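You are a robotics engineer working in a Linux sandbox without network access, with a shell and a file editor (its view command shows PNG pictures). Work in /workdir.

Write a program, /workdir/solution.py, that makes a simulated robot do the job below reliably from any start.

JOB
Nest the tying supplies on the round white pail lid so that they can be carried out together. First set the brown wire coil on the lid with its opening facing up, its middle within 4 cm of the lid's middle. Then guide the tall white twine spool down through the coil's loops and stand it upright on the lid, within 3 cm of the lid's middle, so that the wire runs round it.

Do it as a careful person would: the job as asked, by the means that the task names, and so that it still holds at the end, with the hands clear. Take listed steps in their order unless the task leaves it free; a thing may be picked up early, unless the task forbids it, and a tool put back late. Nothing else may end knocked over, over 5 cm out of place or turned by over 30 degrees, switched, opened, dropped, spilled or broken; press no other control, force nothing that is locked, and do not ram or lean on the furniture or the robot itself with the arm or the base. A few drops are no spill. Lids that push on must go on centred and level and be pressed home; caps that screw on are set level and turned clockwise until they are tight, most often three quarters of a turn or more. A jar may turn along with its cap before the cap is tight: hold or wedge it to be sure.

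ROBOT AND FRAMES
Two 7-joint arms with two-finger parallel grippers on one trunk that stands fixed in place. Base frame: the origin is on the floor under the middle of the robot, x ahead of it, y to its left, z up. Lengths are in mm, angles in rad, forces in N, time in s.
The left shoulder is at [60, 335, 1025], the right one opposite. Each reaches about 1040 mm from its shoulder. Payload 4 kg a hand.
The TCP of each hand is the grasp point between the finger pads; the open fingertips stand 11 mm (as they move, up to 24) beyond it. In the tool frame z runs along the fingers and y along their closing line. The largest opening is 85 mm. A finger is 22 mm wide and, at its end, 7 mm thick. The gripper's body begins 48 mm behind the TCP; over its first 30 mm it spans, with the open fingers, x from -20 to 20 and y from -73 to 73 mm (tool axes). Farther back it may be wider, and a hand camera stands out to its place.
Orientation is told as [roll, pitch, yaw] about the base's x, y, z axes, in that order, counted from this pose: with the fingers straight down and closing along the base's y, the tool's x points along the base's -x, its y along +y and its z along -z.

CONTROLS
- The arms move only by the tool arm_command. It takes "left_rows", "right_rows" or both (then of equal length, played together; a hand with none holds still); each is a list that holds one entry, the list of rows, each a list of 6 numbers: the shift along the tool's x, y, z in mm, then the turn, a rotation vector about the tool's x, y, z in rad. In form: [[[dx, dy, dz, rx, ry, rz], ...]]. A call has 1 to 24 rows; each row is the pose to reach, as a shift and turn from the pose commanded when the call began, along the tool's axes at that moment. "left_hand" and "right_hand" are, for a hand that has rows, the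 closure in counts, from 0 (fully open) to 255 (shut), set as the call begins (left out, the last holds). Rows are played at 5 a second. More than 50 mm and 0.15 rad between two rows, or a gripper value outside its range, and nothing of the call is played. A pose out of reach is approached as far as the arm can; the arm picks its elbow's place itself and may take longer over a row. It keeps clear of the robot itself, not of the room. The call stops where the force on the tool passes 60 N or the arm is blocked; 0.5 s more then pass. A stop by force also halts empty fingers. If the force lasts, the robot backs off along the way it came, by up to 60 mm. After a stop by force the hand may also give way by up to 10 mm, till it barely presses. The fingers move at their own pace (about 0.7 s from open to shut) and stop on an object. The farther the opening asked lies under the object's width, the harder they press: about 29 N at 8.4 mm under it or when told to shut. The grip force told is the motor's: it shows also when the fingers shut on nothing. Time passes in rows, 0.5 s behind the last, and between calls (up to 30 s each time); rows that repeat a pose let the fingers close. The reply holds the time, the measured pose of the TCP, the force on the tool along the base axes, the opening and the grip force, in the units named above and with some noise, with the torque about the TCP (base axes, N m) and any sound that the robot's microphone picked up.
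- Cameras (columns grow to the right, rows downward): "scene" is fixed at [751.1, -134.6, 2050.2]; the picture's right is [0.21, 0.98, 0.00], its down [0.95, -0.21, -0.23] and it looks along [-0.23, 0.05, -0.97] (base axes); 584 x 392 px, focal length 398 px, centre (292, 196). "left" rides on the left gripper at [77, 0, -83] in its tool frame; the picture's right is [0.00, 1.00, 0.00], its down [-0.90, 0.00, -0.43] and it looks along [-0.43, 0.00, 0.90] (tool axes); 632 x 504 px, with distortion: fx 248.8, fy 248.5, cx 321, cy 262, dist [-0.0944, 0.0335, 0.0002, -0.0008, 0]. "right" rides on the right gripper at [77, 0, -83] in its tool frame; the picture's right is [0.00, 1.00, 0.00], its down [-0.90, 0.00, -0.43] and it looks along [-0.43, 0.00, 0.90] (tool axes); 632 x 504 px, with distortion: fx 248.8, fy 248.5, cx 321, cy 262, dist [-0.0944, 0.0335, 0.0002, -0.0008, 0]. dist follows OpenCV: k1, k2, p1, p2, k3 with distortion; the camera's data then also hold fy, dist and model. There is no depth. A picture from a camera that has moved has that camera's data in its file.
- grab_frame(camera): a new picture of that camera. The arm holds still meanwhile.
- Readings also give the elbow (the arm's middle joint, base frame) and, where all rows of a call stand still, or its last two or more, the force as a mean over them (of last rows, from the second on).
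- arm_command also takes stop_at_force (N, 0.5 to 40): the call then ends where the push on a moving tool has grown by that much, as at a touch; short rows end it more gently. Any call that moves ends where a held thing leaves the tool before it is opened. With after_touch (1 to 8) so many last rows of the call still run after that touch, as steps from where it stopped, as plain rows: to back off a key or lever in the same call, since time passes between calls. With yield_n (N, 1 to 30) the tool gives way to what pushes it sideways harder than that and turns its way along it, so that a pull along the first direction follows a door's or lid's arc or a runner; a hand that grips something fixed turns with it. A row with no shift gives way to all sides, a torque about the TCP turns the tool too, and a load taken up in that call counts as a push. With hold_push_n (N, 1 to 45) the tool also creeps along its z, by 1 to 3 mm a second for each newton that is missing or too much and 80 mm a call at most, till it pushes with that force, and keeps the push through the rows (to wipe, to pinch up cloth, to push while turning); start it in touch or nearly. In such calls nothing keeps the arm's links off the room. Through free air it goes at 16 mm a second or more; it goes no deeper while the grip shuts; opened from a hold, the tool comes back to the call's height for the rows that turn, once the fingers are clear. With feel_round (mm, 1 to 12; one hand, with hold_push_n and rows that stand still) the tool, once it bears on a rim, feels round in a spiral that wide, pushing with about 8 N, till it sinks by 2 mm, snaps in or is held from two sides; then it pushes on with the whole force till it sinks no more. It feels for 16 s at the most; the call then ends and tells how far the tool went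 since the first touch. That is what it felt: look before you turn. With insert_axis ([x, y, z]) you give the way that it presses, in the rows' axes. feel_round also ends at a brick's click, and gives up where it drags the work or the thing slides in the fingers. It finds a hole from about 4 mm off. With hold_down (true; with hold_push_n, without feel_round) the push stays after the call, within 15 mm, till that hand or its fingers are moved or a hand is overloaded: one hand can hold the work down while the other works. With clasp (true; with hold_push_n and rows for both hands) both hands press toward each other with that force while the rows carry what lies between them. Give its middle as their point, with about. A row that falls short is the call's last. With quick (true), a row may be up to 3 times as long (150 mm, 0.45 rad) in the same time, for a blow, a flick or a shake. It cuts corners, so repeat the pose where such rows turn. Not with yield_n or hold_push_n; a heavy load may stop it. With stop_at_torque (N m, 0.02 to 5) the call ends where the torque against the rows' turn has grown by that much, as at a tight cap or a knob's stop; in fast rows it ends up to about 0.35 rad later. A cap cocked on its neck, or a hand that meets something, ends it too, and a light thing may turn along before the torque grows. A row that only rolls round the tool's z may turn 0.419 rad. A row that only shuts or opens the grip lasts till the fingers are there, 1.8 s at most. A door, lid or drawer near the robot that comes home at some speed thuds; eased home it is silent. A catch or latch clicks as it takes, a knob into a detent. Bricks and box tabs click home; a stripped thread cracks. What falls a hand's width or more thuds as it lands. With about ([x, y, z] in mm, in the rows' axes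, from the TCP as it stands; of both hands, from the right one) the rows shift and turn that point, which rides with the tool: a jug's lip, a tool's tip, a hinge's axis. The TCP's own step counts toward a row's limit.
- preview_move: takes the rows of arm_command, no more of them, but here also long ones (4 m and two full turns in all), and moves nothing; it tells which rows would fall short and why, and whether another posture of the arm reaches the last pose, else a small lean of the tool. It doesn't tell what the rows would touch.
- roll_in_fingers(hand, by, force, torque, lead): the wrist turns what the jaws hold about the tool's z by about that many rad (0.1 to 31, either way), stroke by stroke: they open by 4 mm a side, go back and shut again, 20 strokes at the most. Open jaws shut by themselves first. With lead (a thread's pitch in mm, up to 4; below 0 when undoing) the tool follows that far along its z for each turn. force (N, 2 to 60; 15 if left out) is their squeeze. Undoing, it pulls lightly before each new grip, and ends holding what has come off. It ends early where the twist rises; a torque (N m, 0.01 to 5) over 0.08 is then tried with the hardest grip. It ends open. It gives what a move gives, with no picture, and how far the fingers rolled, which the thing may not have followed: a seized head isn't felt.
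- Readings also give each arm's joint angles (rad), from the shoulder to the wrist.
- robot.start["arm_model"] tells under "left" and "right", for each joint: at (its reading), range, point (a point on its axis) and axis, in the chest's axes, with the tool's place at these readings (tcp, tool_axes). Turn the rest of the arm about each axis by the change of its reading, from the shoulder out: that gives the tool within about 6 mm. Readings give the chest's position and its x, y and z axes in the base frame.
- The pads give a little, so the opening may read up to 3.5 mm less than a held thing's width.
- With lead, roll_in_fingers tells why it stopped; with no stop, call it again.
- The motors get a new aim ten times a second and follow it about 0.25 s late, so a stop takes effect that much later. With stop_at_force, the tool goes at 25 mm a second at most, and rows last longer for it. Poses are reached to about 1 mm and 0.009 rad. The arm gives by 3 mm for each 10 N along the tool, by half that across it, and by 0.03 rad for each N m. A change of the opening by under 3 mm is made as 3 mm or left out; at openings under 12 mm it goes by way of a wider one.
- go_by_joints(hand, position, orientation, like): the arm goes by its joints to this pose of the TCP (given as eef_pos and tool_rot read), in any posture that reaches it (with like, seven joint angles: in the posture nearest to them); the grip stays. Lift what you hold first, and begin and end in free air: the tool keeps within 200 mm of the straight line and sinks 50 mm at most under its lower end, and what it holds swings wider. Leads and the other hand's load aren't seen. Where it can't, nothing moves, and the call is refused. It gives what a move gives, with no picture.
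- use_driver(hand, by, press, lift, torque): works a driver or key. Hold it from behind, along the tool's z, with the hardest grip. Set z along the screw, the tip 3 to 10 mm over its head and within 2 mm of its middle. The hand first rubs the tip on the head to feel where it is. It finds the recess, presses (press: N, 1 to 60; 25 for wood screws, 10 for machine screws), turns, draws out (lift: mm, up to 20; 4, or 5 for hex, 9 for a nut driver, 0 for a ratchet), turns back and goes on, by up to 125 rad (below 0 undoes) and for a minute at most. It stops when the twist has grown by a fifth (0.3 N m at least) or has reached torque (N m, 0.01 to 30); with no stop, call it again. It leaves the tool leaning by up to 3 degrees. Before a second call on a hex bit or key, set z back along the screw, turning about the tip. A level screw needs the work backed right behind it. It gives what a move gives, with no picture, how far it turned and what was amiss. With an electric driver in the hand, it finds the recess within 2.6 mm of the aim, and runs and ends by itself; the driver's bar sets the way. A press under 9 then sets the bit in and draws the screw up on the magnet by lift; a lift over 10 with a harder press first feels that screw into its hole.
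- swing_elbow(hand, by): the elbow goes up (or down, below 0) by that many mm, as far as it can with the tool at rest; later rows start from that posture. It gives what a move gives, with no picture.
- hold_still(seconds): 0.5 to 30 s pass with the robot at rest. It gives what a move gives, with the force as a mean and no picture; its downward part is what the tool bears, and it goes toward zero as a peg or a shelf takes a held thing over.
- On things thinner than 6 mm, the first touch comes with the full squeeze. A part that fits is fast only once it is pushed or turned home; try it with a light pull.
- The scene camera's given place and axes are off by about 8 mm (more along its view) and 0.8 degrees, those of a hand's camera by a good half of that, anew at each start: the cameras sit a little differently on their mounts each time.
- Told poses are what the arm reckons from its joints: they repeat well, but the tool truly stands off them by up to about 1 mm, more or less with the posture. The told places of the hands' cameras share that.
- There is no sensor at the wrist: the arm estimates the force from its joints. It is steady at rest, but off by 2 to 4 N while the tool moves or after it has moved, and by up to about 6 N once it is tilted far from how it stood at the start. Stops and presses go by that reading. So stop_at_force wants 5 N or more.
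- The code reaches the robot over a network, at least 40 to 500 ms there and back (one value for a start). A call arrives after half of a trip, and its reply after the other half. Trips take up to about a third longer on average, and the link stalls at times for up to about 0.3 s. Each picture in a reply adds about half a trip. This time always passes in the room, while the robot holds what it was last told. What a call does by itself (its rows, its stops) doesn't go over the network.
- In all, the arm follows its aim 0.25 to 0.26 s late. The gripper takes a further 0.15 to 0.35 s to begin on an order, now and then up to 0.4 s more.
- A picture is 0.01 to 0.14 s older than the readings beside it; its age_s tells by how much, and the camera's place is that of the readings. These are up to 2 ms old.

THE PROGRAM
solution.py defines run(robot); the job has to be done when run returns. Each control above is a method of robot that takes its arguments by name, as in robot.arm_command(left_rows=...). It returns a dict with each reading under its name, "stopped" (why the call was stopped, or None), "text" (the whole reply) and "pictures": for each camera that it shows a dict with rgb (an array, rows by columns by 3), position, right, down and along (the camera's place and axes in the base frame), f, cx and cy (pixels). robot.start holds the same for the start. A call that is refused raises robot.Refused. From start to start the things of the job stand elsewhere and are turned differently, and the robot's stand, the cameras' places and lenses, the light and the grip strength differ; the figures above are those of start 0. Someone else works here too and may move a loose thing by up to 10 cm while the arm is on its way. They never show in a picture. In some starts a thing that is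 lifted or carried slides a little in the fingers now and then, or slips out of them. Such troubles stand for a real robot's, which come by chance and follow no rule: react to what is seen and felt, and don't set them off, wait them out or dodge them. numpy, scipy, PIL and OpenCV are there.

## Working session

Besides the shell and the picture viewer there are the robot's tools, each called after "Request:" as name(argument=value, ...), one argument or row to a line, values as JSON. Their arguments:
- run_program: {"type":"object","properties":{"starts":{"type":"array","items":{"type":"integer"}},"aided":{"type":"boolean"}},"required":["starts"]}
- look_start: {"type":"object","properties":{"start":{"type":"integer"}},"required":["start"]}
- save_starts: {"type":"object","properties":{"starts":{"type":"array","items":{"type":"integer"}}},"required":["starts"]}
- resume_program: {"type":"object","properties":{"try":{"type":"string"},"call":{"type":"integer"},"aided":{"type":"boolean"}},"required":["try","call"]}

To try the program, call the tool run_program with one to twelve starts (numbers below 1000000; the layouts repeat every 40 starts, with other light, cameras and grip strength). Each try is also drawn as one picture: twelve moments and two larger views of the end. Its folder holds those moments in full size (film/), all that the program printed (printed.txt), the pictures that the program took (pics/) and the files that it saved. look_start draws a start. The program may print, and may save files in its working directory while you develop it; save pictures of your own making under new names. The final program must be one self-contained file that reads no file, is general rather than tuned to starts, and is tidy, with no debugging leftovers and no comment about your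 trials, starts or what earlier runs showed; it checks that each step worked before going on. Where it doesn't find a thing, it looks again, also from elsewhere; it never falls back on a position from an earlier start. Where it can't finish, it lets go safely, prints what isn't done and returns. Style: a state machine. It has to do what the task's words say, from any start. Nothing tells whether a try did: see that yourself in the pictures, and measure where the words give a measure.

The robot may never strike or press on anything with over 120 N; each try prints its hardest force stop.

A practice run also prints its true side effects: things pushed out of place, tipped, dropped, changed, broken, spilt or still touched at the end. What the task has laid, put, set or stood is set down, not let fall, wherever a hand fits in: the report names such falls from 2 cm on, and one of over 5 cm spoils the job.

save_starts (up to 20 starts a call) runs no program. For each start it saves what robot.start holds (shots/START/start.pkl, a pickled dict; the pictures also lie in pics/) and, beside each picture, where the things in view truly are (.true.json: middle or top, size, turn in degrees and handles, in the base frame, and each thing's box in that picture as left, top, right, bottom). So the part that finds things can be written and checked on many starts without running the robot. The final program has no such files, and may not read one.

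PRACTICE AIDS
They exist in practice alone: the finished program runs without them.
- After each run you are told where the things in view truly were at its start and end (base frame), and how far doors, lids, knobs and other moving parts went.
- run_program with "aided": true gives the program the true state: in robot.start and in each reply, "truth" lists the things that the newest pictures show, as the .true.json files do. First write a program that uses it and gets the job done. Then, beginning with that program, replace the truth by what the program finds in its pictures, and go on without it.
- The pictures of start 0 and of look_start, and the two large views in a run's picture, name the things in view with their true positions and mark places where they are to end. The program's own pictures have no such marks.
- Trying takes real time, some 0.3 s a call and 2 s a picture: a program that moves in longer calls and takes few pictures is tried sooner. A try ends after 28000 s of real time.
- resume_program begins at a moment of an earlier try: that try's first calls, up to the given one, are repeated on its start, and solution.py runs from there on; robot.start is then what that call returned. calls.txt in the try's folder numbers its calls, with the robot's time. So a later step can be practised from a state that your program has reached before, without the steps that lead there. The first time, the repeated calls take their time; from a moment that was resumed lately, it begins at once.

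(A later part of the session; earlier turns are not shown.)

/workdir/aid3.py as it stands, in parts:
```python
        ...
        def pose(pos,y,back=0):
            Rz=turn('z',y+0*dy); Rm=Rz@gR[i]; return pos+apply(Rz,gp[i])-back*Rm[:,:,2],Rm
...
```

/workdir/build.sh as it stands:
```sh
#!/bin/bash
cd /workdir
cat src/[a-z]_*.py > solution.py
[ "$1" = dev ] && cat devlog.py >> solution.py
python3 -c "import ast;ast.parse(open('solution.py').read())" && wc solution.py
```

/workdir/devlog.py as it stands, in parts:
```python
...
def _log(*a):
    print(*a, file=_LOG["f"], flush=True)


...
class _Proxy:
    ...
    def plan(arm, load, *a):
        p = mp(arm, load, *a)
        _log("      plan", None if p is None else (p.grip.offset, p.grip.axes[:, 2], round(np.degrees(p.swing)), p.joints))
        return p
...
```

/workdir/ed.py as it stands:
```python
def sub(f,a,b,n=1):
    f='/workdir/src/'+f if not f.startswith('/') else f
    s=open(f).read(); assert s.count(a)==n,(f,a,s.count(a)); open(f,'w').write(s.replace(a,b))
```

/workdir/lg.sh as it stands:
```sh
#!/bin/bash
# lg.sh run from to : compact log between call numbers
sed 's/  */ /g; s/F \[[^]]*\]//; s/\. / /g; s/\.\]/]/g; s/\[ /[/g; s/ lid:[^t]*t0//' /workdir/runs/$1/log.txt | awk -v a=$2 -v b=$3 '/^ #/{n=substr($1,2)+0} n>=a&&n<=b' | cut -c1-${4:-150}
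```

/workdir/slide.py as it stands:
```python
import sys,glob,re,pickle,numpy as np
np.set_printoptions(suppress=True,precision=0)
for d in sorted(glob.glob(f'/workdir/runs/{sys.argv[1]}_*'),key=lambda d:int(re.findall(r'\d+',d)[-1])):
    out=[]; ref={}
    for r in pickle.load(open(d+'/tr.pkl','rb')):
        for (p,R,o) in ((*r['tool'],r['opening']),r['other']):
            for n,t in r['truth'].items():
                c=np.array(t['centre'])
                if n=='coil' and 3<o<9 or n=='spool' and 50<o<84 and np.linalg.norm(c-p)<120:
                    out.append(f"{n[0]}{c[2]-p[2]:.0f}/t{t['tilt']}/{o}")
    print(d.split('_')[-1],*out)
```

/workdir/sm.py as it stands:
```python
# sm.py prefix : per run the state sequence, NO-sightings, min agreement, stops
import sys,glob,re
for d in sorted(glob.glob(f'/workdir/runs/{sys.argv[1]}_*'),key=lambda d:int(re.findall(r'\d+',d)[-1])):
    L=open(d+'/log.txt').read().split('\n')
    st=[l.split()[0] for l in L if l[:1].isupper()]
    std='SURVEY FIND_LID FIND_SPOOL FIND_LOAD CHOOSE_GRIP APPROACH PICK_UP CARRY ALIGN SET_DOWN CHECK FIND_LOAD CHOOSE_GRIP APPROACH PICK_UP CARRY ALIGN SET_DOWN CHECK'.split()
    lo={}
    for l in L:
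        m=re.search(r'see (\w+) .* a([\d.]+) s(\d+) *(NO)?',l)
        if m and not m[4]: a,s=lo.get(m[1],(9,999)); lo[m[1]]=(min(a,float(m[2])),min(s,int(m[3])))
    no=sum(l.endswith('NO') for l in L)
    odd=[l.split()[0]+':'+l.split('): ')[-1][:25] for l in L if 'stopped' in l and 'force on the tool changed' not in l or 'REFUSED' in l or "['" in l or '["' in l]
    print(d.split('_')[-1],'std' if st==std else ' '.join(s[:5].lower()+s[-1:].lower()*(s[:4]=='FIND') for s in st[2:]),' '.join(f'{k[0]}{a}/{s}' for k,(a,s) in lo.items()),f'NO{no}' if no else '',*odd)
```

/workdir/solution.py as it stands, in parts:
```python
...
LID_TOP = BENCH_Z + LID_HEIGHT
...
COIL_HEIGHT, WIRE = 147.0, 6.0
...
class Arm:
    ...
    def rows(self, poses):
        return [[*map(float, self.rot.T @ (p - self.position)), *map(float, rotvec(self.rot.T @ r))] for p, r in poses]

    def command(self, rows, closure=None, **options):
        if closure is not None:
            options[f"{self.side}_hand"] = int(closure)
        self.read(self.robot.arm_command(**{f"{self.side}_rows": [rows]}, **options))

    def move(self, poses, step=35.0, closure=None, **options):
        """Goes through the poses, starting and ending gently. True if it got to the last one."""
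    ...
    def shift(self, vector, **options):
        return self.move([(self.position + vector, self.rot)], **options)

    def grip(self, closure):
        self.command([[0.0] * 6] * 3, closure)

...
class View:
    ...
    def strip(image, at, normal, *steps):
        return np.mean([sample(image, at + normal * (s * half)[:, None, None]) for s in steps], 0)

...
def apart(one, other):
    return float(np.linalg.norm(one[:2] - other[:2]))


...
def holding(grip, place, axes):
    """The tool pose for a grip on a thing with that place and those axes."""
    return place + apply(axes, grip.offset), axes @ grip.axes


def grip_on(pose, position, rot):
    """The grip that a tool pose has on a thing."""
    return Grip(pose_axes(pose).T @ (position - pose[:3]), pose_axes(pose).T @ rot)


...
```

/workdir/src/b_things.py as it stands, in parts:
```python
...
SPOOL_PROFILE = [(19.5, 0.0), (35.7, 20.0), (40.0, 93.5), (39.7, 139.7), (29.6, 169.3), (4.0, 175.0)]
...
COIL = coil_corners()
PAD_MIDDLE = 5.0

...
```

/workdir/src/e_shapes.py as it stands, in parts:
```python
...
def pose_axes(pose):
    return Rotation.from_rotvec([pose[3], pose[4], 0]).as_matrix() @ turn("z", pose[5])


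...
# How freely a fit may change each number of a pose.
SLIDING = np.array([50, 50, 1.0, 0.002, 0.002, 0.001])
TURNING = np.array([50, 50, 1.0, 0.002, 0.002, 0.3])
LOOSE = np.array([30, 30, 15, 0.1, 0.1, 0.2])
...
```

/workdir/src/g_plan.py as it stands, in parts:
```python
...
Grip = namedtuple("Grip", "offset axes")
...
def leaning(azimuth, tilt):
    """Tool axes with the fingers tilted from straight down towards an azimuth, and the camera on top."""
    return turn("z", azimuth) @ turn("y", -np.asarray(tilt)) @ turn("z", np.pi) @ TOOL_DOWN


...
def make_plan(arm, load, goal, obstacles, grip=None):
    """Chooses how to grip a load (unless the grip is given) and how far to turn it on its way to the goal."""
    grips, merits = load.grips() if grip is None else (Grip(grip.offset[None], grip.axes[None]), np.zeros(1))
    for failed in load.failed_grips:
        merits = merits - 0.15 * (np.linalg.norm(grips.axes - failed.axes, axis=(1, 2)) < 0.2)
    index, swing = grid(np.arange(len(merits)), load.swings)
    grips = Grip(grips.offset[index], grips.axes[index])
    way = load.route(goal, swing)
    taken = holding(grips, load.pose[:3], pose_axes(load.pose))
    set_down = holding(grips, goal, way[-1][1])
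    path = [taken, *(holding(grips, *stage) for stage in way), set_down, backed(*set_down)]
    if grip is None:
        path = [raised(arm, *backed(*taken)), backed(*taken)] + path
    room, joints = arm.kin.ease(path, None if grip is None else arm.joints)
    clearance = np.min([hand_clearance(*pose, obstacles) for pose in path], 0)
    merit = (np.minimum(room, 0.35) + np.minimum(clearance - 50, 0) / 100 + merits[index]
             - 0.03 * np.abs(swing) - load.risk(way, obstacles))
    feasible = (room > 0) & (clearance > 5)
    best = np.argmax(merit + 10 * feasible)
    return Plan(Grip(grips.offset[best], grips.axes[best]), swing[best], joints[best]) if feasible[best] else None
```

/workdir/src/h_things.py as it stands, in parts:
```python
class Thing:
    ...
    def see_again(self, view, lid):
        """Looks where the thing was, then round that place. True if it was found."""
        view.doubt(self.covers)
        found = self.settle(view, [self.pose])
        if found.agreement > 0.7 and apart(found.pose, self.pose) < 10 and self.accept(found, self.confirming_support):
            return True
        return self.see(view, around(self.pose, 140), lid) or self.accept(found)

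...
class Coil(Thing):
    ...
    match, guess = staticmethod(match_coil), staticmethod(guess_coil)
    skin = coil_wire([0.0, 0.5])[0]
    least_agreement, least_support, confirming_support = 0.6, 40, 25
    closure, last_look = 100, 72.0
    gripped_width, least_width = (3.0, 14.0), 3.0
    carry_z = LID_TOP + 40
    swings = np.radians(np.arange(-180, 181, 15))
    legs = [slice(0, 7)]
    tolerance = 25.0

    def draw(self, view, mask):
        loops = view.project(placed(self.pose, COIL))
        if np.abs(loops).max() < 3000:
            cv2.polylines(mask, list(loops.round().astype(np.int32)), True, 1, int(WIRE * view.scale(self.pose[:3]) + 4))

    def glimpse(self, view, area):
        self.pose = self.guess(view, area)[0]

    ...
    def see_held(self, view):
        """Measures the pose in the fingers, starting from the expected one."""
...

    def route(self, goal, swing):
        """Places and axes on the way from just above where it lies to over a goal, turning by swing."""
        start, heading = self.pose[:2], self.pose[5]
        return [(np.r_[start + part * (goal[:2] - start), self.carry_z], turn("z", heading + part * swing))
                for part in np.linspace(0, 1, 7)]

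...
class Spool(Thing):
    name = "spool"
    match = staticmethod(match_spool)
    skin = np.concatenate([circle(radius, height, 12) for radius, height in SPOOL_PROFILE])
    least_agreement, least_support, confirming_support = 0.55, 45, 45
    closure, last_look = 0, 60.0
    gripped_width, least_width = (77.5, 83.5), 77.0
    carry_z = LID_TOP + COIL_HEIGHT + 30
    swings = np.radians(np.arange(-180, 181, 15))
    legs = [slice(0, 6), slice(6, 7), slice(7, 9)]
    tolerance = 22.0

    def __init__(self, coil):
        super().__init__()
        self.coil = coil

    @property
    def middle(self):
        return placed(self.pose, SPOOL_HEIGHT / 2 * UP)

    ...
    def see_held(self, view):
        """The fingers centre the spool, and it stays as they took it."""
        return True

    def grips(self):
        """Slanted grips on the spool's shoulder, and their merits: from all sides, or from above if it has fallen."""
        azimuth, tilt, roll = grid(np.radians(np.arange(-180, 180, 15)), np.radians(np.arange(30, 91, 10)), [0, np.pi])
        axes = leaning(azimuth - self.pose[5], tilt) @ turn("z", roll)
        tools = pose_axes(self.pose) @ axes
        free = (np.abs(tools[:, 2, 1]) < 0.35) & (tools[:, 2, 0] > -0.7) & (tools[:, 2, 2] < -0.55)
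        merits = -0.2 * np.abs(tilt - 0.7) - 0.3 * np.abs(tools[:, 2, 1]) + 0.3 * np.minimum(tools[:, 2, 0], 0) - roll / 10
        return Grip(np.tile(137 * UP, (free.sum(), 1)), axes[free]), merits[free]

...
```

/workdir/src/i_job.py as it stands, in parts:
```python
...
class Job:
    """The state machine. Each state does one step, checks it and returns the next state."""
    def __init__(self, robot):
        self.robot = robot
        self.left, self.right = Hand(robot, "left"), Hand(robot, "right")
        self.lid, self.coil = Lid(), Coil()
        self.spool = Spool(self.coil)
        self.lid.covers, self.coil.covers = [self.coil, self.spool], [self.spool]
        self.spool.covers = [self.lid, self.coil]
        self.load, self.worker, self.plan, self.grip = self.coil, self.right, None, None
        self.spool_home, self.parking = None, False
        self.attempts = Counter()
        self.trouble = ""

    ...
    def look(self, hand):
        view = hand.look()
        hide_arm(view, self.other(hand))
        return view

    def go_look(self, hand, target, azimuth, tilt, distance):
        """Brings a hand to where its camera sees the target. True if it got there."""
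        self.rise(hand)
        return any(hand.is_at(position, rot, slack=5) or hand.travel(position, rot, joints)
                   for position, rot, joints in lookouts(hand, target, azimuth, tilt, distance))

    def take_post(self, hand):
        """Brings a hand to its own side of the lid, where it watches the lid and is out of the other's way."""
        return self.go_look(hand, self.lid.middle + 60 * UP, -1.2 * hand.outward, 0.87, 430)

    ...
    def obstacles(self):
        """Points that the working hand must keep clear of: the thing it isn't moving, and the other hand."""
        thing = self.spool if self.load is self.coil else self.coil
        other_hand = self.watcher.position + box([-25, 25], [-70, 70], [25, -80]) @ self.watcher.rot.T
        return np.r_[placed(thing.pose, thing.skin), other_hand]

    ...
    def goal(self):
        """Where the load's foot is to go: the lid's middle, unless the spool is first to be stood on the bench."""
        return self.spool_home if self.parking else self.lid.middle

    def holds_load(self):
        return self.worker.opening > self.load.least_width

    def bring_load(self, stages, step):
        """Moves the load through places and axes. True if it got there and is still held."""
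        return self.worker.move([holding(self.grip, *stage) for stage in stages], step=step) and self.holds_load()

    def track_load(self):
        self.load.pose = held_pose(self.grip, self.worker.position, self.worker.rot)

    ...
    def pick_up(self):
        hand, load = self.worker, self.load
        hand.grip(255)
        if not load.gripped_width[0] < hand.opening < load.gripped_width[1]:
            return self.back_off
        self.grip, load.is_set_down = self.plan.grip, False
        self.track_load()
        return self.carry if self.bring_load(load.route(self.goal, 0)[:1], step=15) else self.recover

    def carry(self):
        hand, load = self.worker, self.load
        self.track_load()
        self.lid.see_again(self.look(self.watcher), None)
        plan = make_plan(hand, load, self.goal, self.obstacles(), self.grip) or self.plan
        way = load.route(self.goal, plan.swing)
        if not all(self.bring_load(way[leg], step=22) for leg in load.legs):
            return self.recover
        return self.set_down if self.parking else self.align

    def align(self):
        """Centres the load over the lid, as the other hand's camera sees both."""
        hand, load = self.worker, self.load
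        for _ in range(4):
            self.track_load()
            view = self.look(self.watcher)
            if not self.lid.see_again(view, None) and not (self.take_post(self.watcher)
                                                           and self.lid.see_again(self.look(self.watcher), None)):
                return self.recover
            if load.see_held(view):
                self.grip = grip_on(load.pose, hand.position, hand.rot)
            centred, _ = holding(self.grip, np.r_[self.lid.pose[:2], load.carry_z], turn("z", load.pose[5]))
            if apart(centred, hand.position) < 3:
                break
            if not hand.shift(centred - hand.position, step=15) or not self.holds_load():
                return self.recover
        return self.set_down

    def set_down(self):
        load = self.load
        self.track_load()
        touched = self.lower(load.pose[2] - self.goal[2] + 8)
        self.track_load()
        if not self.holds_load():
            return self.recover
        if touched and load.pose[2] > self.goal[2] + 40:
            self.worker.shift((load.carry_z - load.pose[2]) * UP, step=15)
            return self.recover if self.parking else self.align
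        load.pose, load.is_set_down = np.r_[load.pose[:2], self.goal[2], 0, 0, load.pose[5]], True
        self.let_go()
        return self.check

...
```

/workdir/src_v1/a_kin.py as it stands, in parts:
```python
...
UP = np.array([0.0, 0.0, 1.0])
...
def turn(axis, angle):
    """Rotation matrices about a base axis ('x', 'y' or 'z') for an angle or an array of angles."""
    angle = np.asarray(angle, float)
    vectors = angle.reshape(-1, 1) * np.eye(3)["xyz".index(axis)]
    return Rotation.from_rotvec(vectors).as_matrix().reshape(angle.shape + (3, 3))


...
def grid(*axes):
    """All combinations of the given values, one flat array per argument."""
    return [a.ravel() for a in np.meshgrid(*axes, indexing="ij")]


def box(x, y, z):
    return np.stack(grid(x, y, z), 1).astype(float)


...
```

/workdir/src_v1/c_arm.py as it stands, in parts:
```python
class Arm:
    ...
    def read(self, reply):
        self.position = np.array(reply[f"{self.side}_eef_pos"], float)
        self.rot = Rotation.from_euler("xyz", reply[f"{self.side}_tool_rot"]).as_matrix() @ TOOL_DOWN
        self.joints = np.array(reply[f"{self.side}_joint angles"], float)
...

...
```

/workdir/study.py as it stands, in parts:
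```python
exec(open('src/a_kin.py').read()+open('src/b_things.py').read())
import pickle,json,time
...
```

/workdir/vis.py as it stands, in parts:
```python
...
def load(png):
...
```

```bash
cd /workdir && python3 - <<'E'
from ed import sub
s=open('src/h_things.py').read(); a=s.index('''        """Slanted grips on the spool's shoulder'''); b=s.index('    def route',a)
s=s[:a]+'''        """Slanted grips from all sides, or from above if it has fallen, and their merits.

        Each goes as far down the barrel as the palm allows, since the tapered top gives a poor hold."""
        azimuth, tilt, roll = grid(np.radians(np.arange(-180, 180, 15)), np.radians(np.arange(30, 91, 10)), [0, np.pi])
        axes = leaning(azimuth - self.pose[5], tilt) @ turn("z", roll)
        height = np.max([z - (PALM - radius * np.sin(tilt)) / np.maximum(np.cos(tilt), 0.01)
                         for radius, z in SPOOL_PROFILE], 0).clip(110)
        camera_up, rolled, fingers_up = (pose_axes(self.pose) @ axes)[:, 2].T
        free = (np.abs(rolled) < 0.35) & (camera_up > -0.7) & (fingers_up < -0.3)
        merits = -height / 100 - 0.3 * np.abs(rolled) + 0.3 * np.minimum(camera_up, 0) - roll / 10
        return Grip(height[free, None] * UP, axes[free]), merits[free]

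'''+s[b:]
open('src/h_things.py','w').write(s)
sub('b_things.py','PAD_MIDDLE = 5.0','PAD_MIDDLE, PALM = 5.0, 47.0')
sub('g_plan.py','np.minimum(clearance - 50, 0) / 100','np.minimum(clearance - load.wanted_clearance, 0) / 100')
sub('h_things.py','    tolerance = 25.0\n','    tolerance, wanted_clearance = 25.0, 50.0\n')
sub('h_things.py','    tolerance = 22.0\n','    tolerance, wanted_clearance = 22.0, 25.0\n')
sub('i_job.py','box([-25, 25], [-70, 70], [25, -80])','box([-40, 40], [-85, 0, 85], [45, -80])')
sub('g_plan.py','feasible = (room > 0) & (clearance > 5)','feasible = (room > 0) & (clearance > 8)')
sub('e_shapes.py','SLIDING = np.array([50, 50, 1.0,','SLIDING = np.array([50, 50, 0.05,')
sub('e_shapes.py','TURNING = np.array([50, 50, 1.0,','TURNING = np.array([50, 50, 0.05,')
E
OMP_NUM_THREADS=1 python3 ev3.py $(seq 0 29) | sed 's/^\([0-9]*\).*coil grip/\1/'
```

```text
0 [-59. -71.  60.] z [ 0.24 -0.23 -0.94] swing 0 end 66 spool az -30 tilt 30 swing 0 6.3
1 [ -1. -81.  47.] z [ 0.26 -0.15 -0.95] swing 105 end 73 spool az -30 tilt 30 swing 0 6.3
2 [-57. -73.  50.] z [-0.38 -0.05 -0.92] swing 0 end -114 spool az 75 tilt 60 swing -60 6.7
3 [104. -50.  57.] z [ 0.47  0.13 -0.87] swing 0 end -55 spool az 45 tilt 60 swing -30 6.7
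4 [  1. -81.  47.] z [-0.13 -0.15 -0.98] swing 30 end -113 spool az -60 tilt 60 swing -15 6.4
5 [ -0. -81.  47.] z [-0.   -0.15 -0.99] swing -15 end 110 spool az -75 tilt 30 swing -15 6.8
6 [  1. -81.  47.] z [-0.13 -0.15 -0.98] swing 30 end -114 spool az -45 tilt 30 swing 0 6.7
7 [ -0. -81.  47.] z [-0.   -0.15 -0.99] swing 60 end 83 spool az -75 tilt 30 swing 0 6.6
8 [ -1. -81.  47.] z [ 0.13 -0.15 -0.98] swing 0 end 70 spool az -30 tilt 30 swing 0 7.0
9 [ -1. -81.  47.] z [ 0.13 -0.15 -0.98] swing 0 end -80 spool az -60 tilt 30 swing 0 6.8
10 [ -0. -81.  47.] z [-0.   -0.15 -0.99] swing 0 end 108 spool az -60 tilt 30 swing -15 6.7
11 [ -1. -81.  47.] z [ 0.13 -0.15 -0.98] swing -45 end -80 spool az -60 tilt 30 swing 0 6.8
12 [  1. -81.  47.] z [-0.13 -0.15 -0.98] swing 60 end -117 spool az -45 tilt 60 swing -30 6.8
13 [  1. -81.  47.] z [-0.13 -0.15 -0.98] swing 0 end -86 spool az -60 tilt 30 swing 0 6.8
14 [ -0. -81.  47.] z [-0.   -0.15 -0.99] swing -15 end -72 spool az -45 tilt 30 swing 0 6.6
15 [  1. -81.  47.] z [-0.13 -0.15 -0.98] swing -15 end -80 spool az -45 tilt 30 swing 0 6.6
16 [  1. -81.  47.] z [-0.13 -0.15 -0.98] swing 0 end -109 spool az -45 tilt 30 swing -15 6.7
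17 [ -1. -81.  47.] z [ 0.13 -0.15 -0.98] swing 0 end -80 spool az -60 tilt 30 swing 0 6.6
18 [ -0. -81.  47.] z [-0.   -0.15 -0.99] swing -15 end -59 spool az 15 tilt 30 swing 0 6.9
19 [ -0. -81.  47.] z [-0.   -0.15 -0.99] swing -75 end 90 spool az 15 tilt 30 swing 0 6.7
20 [-59. -73.  50.] z [-0.01 -0.16 -0.99] swing -45 end 75 spool az -30 tilt 30 swing 0 6.9
21 [ -1. -81.  47.] z [ 0.26 -0.15 -0.95] swing 30 end 69 spool az -30 tilt 30 swing 0 7.0
22 [  1. -81.  47.] z [-0.26 -0.15 -0.95] swing 15 end -108 spool az -60 tilt 30 swing 0 6.6
23 [ -0. -81.  47.] z [-0.   -0.15 -0.99] swing 45 end -107 spool az -75 tilt 50 swing 0 6.8
24 [  1. -81.  47.] z [-0.13 -0.15 -0.98] swing 0 end -83 spool az -45 tilt 30 swing 0 7.3
25 [ -0. -81.  47.] z [-0.   -0.15 -0.99] swing -15 end -111 spool az -75 tilt 60 swing 0 6.8
26 [ -0. -81.  47.] z [-0.   -0.15 -0.99] swing 15 end 78 spool az -15 tilt 30 swing 0 6.8
27 [ -1. -81.  47.] z [ 0.13 -0.15 -0.98] swing 0 end -69 spool az -90 tilt 30 swing 0 6.6
28 [ -0. -81.  47.] z [-0.   -0.15 -0.99] swing 0 end 95 spool az -0 tilt 30 swing 0 6.8
29 [ -0. -81.  47.] z [-0.   -0.15 -0.99] swing 0 end 88 spool az -45 tilt 30 swing 15 6.8
```

```bash
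cd /workdir && python3 - <<'E'
from ed import sub
sub('h_things.py','merits = -height / 100 - 0.3','merits = -height / 100 + 0.1 * tilt - 0.3')
E
./build.sh dev
```

```text
 1328  7468 62719 solution.py
```

Request:
run_program(
  starts=[4,24,26,27,53,2,12],
  aided=true,
)

```text
start 4: the program ran to its end; ended at 141 s after 50 calls; force stops 0; side effects: none; picture: runs/016_start4/film.png
truly, at the start (base frame, mm): wire coil middle [483.0, -446.0, 933.0], turned -143.0 degrees; pail lid middle [524.0, -3.0, 872.0], turned 57.0 degrees; twine spool middle [568.0, 405.0, 947.0], turned -119.0 degrees; glass stirring rod middle [673.0, 235.0, 864.0], turned 176.0 degrees; fuel beaker middle [731.0, 61.0, 908.0], turned -96.0 degrees
truly, at the end (base frame, mm): wire coil middle [523.0, -1.0, 957.0], turned -113.0 degrees; pail lid middle [524.0, -3.0, 872.0], turned 57.0 degrees; twine spool middle [520.0, -8.0, 971.0], turned -141.0 degrees; glass stirring rod middle [673.0, 235.0, 864.0], turned 176.0 degrees; lye beaker middle [701.0, -137.0, 895.0], turned -96.0 degrees; magnetic stir bar middle [711.0, -229.0, 864.0], turned -106.0 degrees; tag roll middle [733.0, 382.0, 885.0], turned 174.0 degrees; methanol beaker middle [780.0, -246.0, 908.0], turned -96.0 degrees; fuel beaker middle [731.0, 61.0, 908.0], turned -96.0 degrees
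truly, parts that move: acidity meter switch slides from 0 (shut) to 12 (open) mm: -0 at the start, -0 to -0 on the way, -0 at the end; bench scale tare key slides from 0 (shut) to 5 (open) mm: -0 at the start, -0 to -0 on the way, -0 at the end; label printer print key slides from 0 (shut) to 5 (open) mm: -0 at the start, -0 to -0 on the way, -0 at the end; stirrer hotplate stir switch turns from 0 (shut) to 70 (open) degrees: 0 at the start, 0 to 0 on the way, 0 at the end; flow cup cock turns from 0 (shut) to 90 (open) degrees: -0 at the start, -0 to -0 on the way, -0 at the end; stirrer hotplate heat dial turns from 0 (shut) to 140 (open) degrees: 0 at the start, 0 to 0 on the way, 0 at the end
Done: the coil lies on the lid and the spool stands inside it.

start 24: the program ran to its end; ended at 210 s after 70 calls; force stops 0; side effects: none; picture: runs/016_start24/film.png
truly, at the start (base frame, mm): wire coil middle [481.0, -183.0, 933.0], turned -83.0 degrees; pail lid middle [414.0, 135.0, 872.0], turned -87.0 degrees; twine spool middle [455.0, 593.0, 947.0], turned 164.0 degrees; tag roll middle [621.0, 492.0, 885.0], turned -175.0 degrees; lye beaker middle [685.0, -24.0, 895.0], turned -85.0 degrees; glass stirring rod middle [589.0, 337.0, 864.0], turned -173.0 degrees; fuel beaker middle [678.0, 176.0, 908.0], turned -85.0 degrees; magnetic stir bar middle [713.0, -112.0, 864.0], turned -95.0 degrees; acidity meter middle [599.0, 740.0, 871.0], turned -175.0 degrees; oil beaker middle [777.0, 74.0, 908.0], turned -85.0 degrees
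truly, at the end (base frame, mm): wire coil middle [414.0, 140.0, 956.0], turned -83.0 degrees; pail lid middle [414.0, 135.0, 872.0], turned -87.0 degrees; twine spool middle [413.0, 131.0, 971.0], turned 163.0 degrees; glass stirring rod middle [589.0, 337.0, 864.0], turned -173.0 degrees; tag roll middle [621.0, 492.0, 885.0], turned -175.0 degrees
truly, parts that move: acidity meter switch slides from 0 (shut) to 12 (open) mm: -0 at the start, -0 to -0 on the way, -0 at the end; bench scale tare key slides from 0 (shut) to 5 (open) mm: -0 at the start, -0 to -0 on the way, -0 at the end; label printer print key slides from 0 (shut) to 5 (open) mm: -0 at the start, -0 to -0 on the way, -0 at the end
Done: the coil lies on the lid and the spool stands inside it.

start 26: the program ran to its end; ended at 146 s after 49 calls; force stops 0; side effects: none; picture: runs/016_start26/film.png
truly, at the start (base frame, mm): wire coil middle [568.0, -422.0, 933.0], turned 63.0 degrees; pail lid middle [468.0, 46.0, 872.0], turned 30.0 degrees; twine spool middle [479.0, 366.0, 947.0], turned -36.0 degrees; glass stirring rod middle [624.0, 303.0, 864.0], turned -172.0 degrees; fuel beaker middle [716.0, 144.0, 908.0], turned -84.0 degrees; lye beaker middle [726.0, -56.0, 895.0], turned -84.0 degrees; catch beaker middle [806.0, 243.0, 908.0], turned -84.0 degrees; oil beaker middle [816.0, 43.0, 908.0], turned -84.0 degrees
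truly, at the end (base frame, mm): wire coil middle [466.0, 48.0, 957.0], turned 78.0 degrees; pail lid middle [468.0, 46.0, 872.0], turned 30.0 degrees; twine spool middle [470.0, 43.0, 971.0], turned -40.0 degrees; glass stirring rod middle [624.0, 303.0, 864.0], turned -172.0 degrees; tag roll middle [654.0, 459.0, 885.0], turned -174.0 degrees
truly, parts that move: tube spinner switch turns from 0 (shut) to 70 (open) degrees: 0 at the start, 0 to 0 on the way, 0 at the end; stirrer hotplate stir switch turns from 0 (shut) to 70 (open) degrees: 0 at the start, 0 to 0 on the way, 0 at the end; stirrer hotplate heat dial turns from 0 (shut) to 140 (open) degrees: 0 at the start, 0 to 0 on the way, 0 at the end; flow cup cock turns from 0 (shut) to 90 (open) degrees: -0 at the start, -0 to -0 on the way, -0 at the end; acidity meter switch slides from 0 (shut) to 12 (open) mm: -0 at the start, -0 to -0 on the way, -0 at the end; bench scale tare key slides from 0 (shut) to 5 (open) mm: -0 at the start, -0 to -0 on the way, -0 at the end; label printer print key slides from 0 (shut) to 5 (open) mm: -0 at the start, -0 to -0 on the way, -0 at the end
Done: the coil lies on the lid and the spool stands inside it.

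start 27: the program ran to its end; ended at 146 s after 49 calls; force stops 0; side effects: none; picture: runs/016_start27/film.png
truly, at the start (base frame, mm): wire coil middle [457.0, -443.0, 933.0], turned -69.0 degrees; pail lid middle [414.0, -34.0, 872.0], turned 26.0 degrees; twine spool middle [360.0, 240.0, 947.0], turned 174.0 degrees; glass stirring rod middle [606.0, 192.0, 864.0], turned 178.0 degrees; fuel beaker middle [670.0, 20.0, 908.0], turned -94.0 degrees; tag roll middle [661.0, 341.0, 885.0], turned 176.0 degrees; catch beaker middle [776.0, 103.0, 908.0], turned -94.0 degrees; lye beaker middle [648.0, -179.0, 895.0], turned -94.0 degrees; oil beaker middle [753.0, -96.0, 908.0], turned -94.0 degrees
truly, at the end (base frame, mm): wire coil middle [415.0, -33.0, 957.0], turned -68.0 degrees; pail lid middle [415.0, -34.0, 872.0], turned 25.0 degrees; twine spool middle [412.0, -34.0, 971.0], turned -156.0 degrees; glass stirring rod middle [606.0, 192.0, 864.0], turned 178.0 degrees; lye beaker middle [648.0, -179.0, 895.0], turned -94.0 degrees; tag roll middle [661.0, 341.0, 885.0], turned 176.0 degrees; magnetic stir bar middle [662.0, -270.0, 864.0], turned -104.0 degrees
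truly, parts that move: acidity meter switch slides from 0 (shut) to 12 (open) mm: -0 at the start, -0 to -0 on the way, -0 at the end
Done: the coil lies on the lid and the spool stands inside it.

start 53: the program ran to its end; ended at 157 s after 51 calls; force stops 0; side effects: none; picture: runs/016_start53/film.png
truly, at the start (base frame, mm): wire coil middle [419.0, -110.0, 933.0], turned -86.0 degrees; pail lid middle [434.0, 196.0, 872.0], turned -95.0 degrees; twine spool middle [456.0, 463.0, 947.0], turned 76.0 degrees; lye beaker middle [681.0, 2.0, 895.0], turned -83.0 degrees; fuel beaker middle [667.0, 202.0, 908.0], turned -83.0 degrees; glass stirring rod middle [573.0, 359.0, 864.0], turned -171.0 degrees; tag roll middle [599.0, 516.0, 885.0], turned -173.0 degrees; magnetic stir bar middle [711.0, -85.0, 864.0], turned -93.0 degrees; oil beaker middle [769.0, 103.0, 908.0], turned -83.0 degrees
truly, at the end (base frame, mm): wire coil middle [434.0, 197.0, 956.0], turned -86.0 degrees; pail lid middle [434.0, 196.0, 872.0], turned -95.0 degrees; twine spool middle [432.0, 192.0, 971.0], turned 47.0 degrees; tag roll middle [599.0, 516.0, 885.0], turned -173.0 degrees; glass stirring rod middle [573.0, 359.0, 864.0], turned -171.0 degrees; acidity meter switch middle [578.0, 692.0, 886.0], slid to -0.0 (shut 0.0, open 12.0); lye beaker middle [681.0, 2.0, 895.0], turned -83.0 degrees; acidity meter middle [570.0, 762.0, 871.0], turned -173.0 degrees
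truly, parts that move: acidity meter switch slides from 0 (shut) to 12 (open) mm: -0 at the start, -0 to -0 on the way, -0 at the end; label printer print key slides from 0 (shut) to 5 (open) mm: -0 at the start, -0 to -0 on the way, -0 at the end; bench scale tare key slides from 0 (shut) to 5 (open) mm: -0 at the start, -0 to -0 on the way, -0 at the end
Done: the coil lies on the lid and the spool stands inside it.

start 2: the program ran to its end; ended at 144 s after 51 calls; force stops 0; side effects: none; picture: runs/016_start2/film.png
truly, at the start (base frame, mm): wire coil middle [694.0, -447.0, 933.0], turned -114.0 degrees; pail lid middle [560.0, 5.0, 872.0], turned 58.0 degrees; twine spool middle [462.0, 472.0, 947.0], turned 13.0 degrees
truly, at the end (base frame, mm): wire coil middle [560.0, 7.0, 957.0], turned -114.0 degrees; pail lid middle [560.0, 5.0, 872.0], turned 59.0 degrees; twine spool middle [565.0, 4.0, 971.0], turned -48.0 degrees; glass stirring rod middle [694.0, 332.0, 864.0], turned -171.0 degrees; tag roll middle [722.0, 488.0, 885.0], turned -173.0 degrees; fuel beaker middle [788.0, 174.0, 908.0], turned -83.0 degrees
truly, parts that move: acidity meter switch slides from 0 (shut) to 12 (open) mm: -0 at the start, -0 to -0 on the way, -0 at the end; stirrer hotplate stir switch turns from 0 (shut) to 70 (open) degrees: 0 at the start, 0 to 0 on the way, 0 at the end
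Done: the coil lies on the lid and the spool stands inside it.

start 12: the program ran to its end; ended at 132 s after 51 calls; force stops 0; side effects: none; picture: runs/016_start12/film.png
truly, at the start (base frame, mm): wire coil middle [505.0, -466.0, 933.0], turned -177.0 degrees; pail lid middle [472.0, 193.0, 872.0], turned 56.0 degrees; twine spool middle [470.0, 405.0, 947.0], turned -97.0 degrees; lye beaker middle [702.0, -158.0, 895.0], turned -91.0 degrees; magnetic stir bar middle [721.0, -248.0, 864.0], turned -101.0 degrees; fuel beaker middle [715.0, 42.0, 908.0], turned -91.0 degrees; methanol beaker middle [791.0, -259.0, 908.0], turned -91.0 degrees; oil beaker middle [804.0, -69.0, 908.0], turned -91.0 degrees
truly, at the end (base frame, mm): wire coil middle [473.0, 197.0, 956.0], turned -117.0 degrees; pail lid middle [473.0, 193.0, 872.0], turned 56.0 degrees; twine spool middle [472.0, 190.0, 971.0], turned -127.0 degrees; acidity meter switch middle [693.0, 541.0, 886.0], slid to -0.0 (shut 0.0, open 12.0); lye beaker middle [702.0, -158.0, 895.0], turned -91.0 degrees; tag roll middle [690.0, 363.0, 885.0], turned 179.0 degrees; acidity meter middle [694.0, 611.0, 871.0], turned 179.0 degrees; fuel beaker middle [715.0, 42.0, 908.0], turned -91.0 degrees
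truly, parts that move: acidity meter switch slides from 0 (shut) to 12 (open) mm: -0 at the start, -0 to -0 on the way, -0 at the end; stirrer hotplate heat dial turns from 0 (shut) to 140 (open) degrees: 0 at the start, 0 to 0 on the way, 0 at the end; stirrer hotplate stir switch turns from 0 (shut) to 70 (open) degrees: 0 at the start, 0 to 0 on the way, 0 at the end; bench scale tare key slides from 0 (shut) to 5 (open) mm: -0 at the start, -0 to -0 on the way, -0 at the end
Done: the coil lies on the lid and the spool stands inside it.
```

```bash
cd /workdir && python3 sm.py 016; python3 slide.py 016; ./lg.sh 016_start24 34 44 135 | grep -v -E "go_by|plan"; ./lg.sh 016_start4 33 50 135 | grep -v -E "go_by"
```

```text
start2 std l0.92/48 s0.73/56 c0.93/55 
start4 std l0.98/53 s0.86/70 c0.95/63 
start12 std l0.97/49 s0.79/61 c0.92/62 
start24 find_l find_d choos appro pick_ carry align set_d check find_d choos appro pick_ carry recov check find_d choos appro pick_ carry align set_d check l0.84/57 s0.69/58 c0.88/69 
start26 std l0.79/51 s0.84/54 c0.96/60 
start27 std l0.84/52 s0.83/53 c0.87/60 
start53 std l0.96/49 s0.92/58 c0.9/61 
start2 c20/t2/4.7 c21/t3/4.7 s-39/t0/79.2 s-44/t1/78.8
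start4 c25/t1/4.8 c25/t0/4.8 s-40/t0/80.1 s-45/t0/78.9
start12 c24/t1/4.8 c25/t0/4.8 s-40/t0/79.6 s-39/t0/79.6
start24 c24/t1/4.8 c22/t1/4.8 s-46/t0/80.1 s-45/t0/79.5 s-44/t0/79.5
start26 c25/t0/4.7 c25/t0/4.7 s-46/t0/79.6 s-46/t0/79.6
start27 c25/t0/4.8 c25/t5/4.8 s-45/t0/79.5 s-46/t0/79.5
start53 c23/t1/4.8 c25/t1/4.8 s-45/t0/80.0 s-45/t0/80.0
 #34 arm_c left t123 [424.9 601.6 1044.1] w 85.2  
 #35 look left coil:[414 140 957] y-83 t0 spool:[455 593 947] y164 t0
 see spool (453,593,860 l0 h-0) a0.69 s62 
 #36 arm_c left t126 [453.5 591.9 993.3] w 85.2  
PICK_UP spool left
 #37 arm_c left t129 [453.4 593 993.7] w 80.1  
 #38 arm_c left t130 [453.3 592.2 1020.2] w 80.1  
CARRY spool left
 #39 look right coil:[414 140 957] y-83 t0 spool:[455 591 974] y164 t0
 see lid (412,132,860 l0 h0) a0.99 s71 
 #40 arm_c left t134 [432.6 365.6 1019.2] w 77.7  
 #41 arm_c left t136 [434.1 365.4 1193.6] w 75.6  
RECOVER spool left
 #42 arm_c left t137 [434 365.1 1193.5] w 75.6  
 #43 arm_c left t145 [434.9 365 1024.3] w 75.6  stopped in row 19 (left hand): the force on the tool changed by as much as 
 #44 arm_c left t147 [433.9 365.3 1024.4] w 75.6  stopped in row 2 (left hand): the force on the tool changed by as much as w 
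 #33 arm_c left t100 [529.8 368.2 1016.2] w 85.2  
 #34 look left coil:[523 -1 957] y-113 t0 spool:[568 405 947] y-119 t0
 see spool (567,404,860 l0 h0) a0.90 s81 
 #35 arm_c left t103 [566.5 403.7 986.8] w 85.2  
PICK_UP spool left
 #36 arm_c left t105 [566.5 404 987.1] w 80.1  
 #37 arm_c left t106 [567.3 403.3 1014.8] w 80.1  
CARRY spool left
 #38 look right coil:[523 -1 957] y-113 t0 spool:[569 404 975] y-119 t0
 see lid (522,-5,860 l0 h0) a0.99 s68 
 plan (array([0 , 0 , 126.6]), array([0.6, 0.6, -0.5]), -15, array([0.5, 0.4, 0.2, 2.1, 1.5, 0.8, -2.4]))
 #39 arm_c left t108 [546.2 222.2 1012.8] w 78.9  
 #40 arm_c left t111 [546.6 223.5 1188.5] w 78.9  
 #41 arm_c left t114 [521.9 -5.8 1187.7] w 78.9  
ALIGN spool left
 #42 look right coil:[523 -1 957] y-113 t0 spool:[519 -7 1143] y-140 t0
 see lid (522,-5,860 l0 h0) a1.00 s68 
SET_DOWN spool left
 #43 arm_c left t121 [522.6 -6 1037.7] w 78.9  
 #44 arm_c left t123 [522.5 -6.5 1015.2] w 78.9  stopped in row 8 (left hand): the force on the tool changed by as much as w 
 #45 arm_c left t124 [522.5 -6.5 1015.1] w 85.2  
 #46 arm_c left t127 [432.2 -58.4 1075.1] w 85.2  
 #47 arm_c left t128 [422.6 -21.6 1150.6] w 85.2  
CHECK spool left
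 #49 look right coil:[523 -1 957] y-113 t0 spool:[520 -8 971] y-141 t0
 see lid (522,-5,860 l0 h0) a1.00 s53 
 see coil (522,-1,884 l0 h-113) a0.98 s105 
 #50 look right coil:[523 -1 957] y-113 t0 spool:[520 -8 971] y-141 t0
 see lid (522,-5,860 l0 h0) a1.00 s53 
 see spool (520,-5,884 l0 h-15) a0.99 s70 
```

```bash
cd /workdir && cat > edj.py <<'E'
def rep(name,new,f='i_job.py'):
    f='/workdir/src/'+f; s=open(f).read()
    assert s.count(f'    def {name}(')==1
    a=s.index(f'    def {name}(')
    b=min(x for x in (s.find('\n    def ',a+5),s.find('\n    # ',a+5),s.find('\n    @',a+5),s.find('\n\ndef ',a),s.find('\n\nclass ',a),len(s)) if x>0)
    open(f,'w').write(s[:a]+new.strip('\n')+'\n'+s[b:])
E
python3 - <<'E'
from ed import sub
from edj import rep
sub('h_things.py','gripped_width, least_width = (77.5, 83.5), 77.0','gripped_width, least_width = (77.5, 83.5), 62.0')
sub('h_things.py','carry_z = LID_TOP + COIL_HEIGHT + 30','carry_z = LID_TOP + COIL_HEIGHT + 38')
sub('i_job.py','self.spool_home, self.parking = None, False','self.gripped_opening, self.spool_home, self.parking = 0, None, False')
rep('bring_load','''
    def bring_load(self, stages, step):
        """Moves the load through places and axes. True if it got there and hasn't slid to a narrower hold."""
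        arrived = self.worker.move([holding(self.grip, *stage) for stage in stages], step=step)
        return arrived and self.worker.opening > self.gripped_opening - 1.8
''')
sub('i_job.py','self.grip, load.is_set_down = self.plan.grip, False','self.grip, self.gripped_opening, load.is_set_down = self.plan.grip, hand.opening, False')
sub('i_job.py','''        if not all(self.bring_load(way[leg], step=22) for leg in load.legs):
            return self.recover
''','''        *first_legs, last_leg = (way[leg] for leg in load.legs)
        if not all(self.bring_load(leg, step=22) for leg in first_legs):
            return self.recover
        self.bring_load(last_leg, step=22)
''')
rep('align','''
    def align(self):
        """Centres the load over the lid, as the other hand's camera sees both."""
        hand, load = self.worker, self.load
        for _ in range(5):
            if not self.holds_load():
                return self.recover
            self.track_load()
            view = self.look(self.watcher)
            if not self.lid.see_again(view, None):
                self.take_post(self.watcher, aside=0.5)
                continue
            if load.see_held(view):
                self.grip = grip_on(load.pose, hand.position, hand.rot)
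            centred, _ = holding(self.grip, np.r_[self.lid.pose[:2], load.carry_z], turn("z", load.pose[5]))
            if apart(centred, hand.position) < 3:
                break
            hand.shift(centred - hand.position, step=15)
        return self.set_down
''')
rep('take_post','''
    def take_post(self, hand, aside=0.0):
        """Brings a hand to its own side of the lid, where it watches the lid and is out of the other's way."""
        return self.go_look(hand, self.lid.middle + 60 * UP, (aside - 1.2) * hand.outward, 0.87, 430)
''')
sub('i_job.py','load.pose[2] > self.goal[2] + 40','load.pose[2] > self.goal[2] + 55')
E
cat >> devlog.py <<'E'


_FAULTS = {}
_run = run


def run(robot):
    """dev only: faults made by the harness, keyed by the coil's true x"""
    key = [int(t["centre"][0]) for t in robot.start.get("truth", []) if t["name"] == "wire coil"]
    fault = _FAULTS.get(key[0]) if key else None
    if fault:
        kind, *arg = fault
        done = []
        if kind == "drop":
            name, offset, speed = arg
            al = Job.align

            def align(self):
                if self.load.name == name and not done:
                    done.append(1)
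                    h = self.worker
                    o = np.array(offset, float)
                    v = np.array(speed, float)
                    h.shift(o - 3 * v)
                    h.command(h.rows([(h.position + v * k, h.rot) for k in range(1, 5)]), 0 if name == "spool" else 100)
                    h.shift(50 * UP)
                    h.grip(255)
                    _log("      FAULT", fault)
                return al(self)
            Job.align = align
        if kind == "moved":
            cg = Job.choose_grip

            def choose_grip(self):
                for name, when, offset in arg:
                    if self.load.name == when and (name, when) not in done:
                        done.append((name, when))
                        t = getattr(self, name)
                        t.pose = t.pose + np.r_[offset[:2], 0, 0, 0, offset[2]]
                        _log("      FAULT", name, offset)
                return cg(self)
            Job.choose_grip = choose_grip
    _run(robot)
E
cat > faults.py <<'E'
import sys,json
def setf(d):
    out={}
    for s,f in d.items():
        T={t['name']:t for t in json.load(open(f'/workdir/shots/{s%40}/pics/000_scene.true.json'))['things']}
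        out[int(T['wire coil']['centre'][0])]=f
    open('/workdir/solution.py','a').write(f"\n_FAULTS.update({out!r})\n")
E
./build.sh dev; python3 - <<'E'
from faults import setf
setf({9:('drop','spool',(0,330,0),(0,-20,0)),
      11:('drop','spool',(0,0,0),(0,0,0)),
      14:('drop','spool',(0,40,0),(0,-20,0)),
      17:('drop','coil',(-30,-90,0),(0,15,0)),
      20:('moved',('coil','coil',(70,-70,.5)),('lid','coil',(-60,80,0)),('spool','spool',(60,-80,0))),
      23:('drop','spool',(0,150,0),(0,-20,0))})
E
```

```text
 1375  7656 64428 solution.py
```

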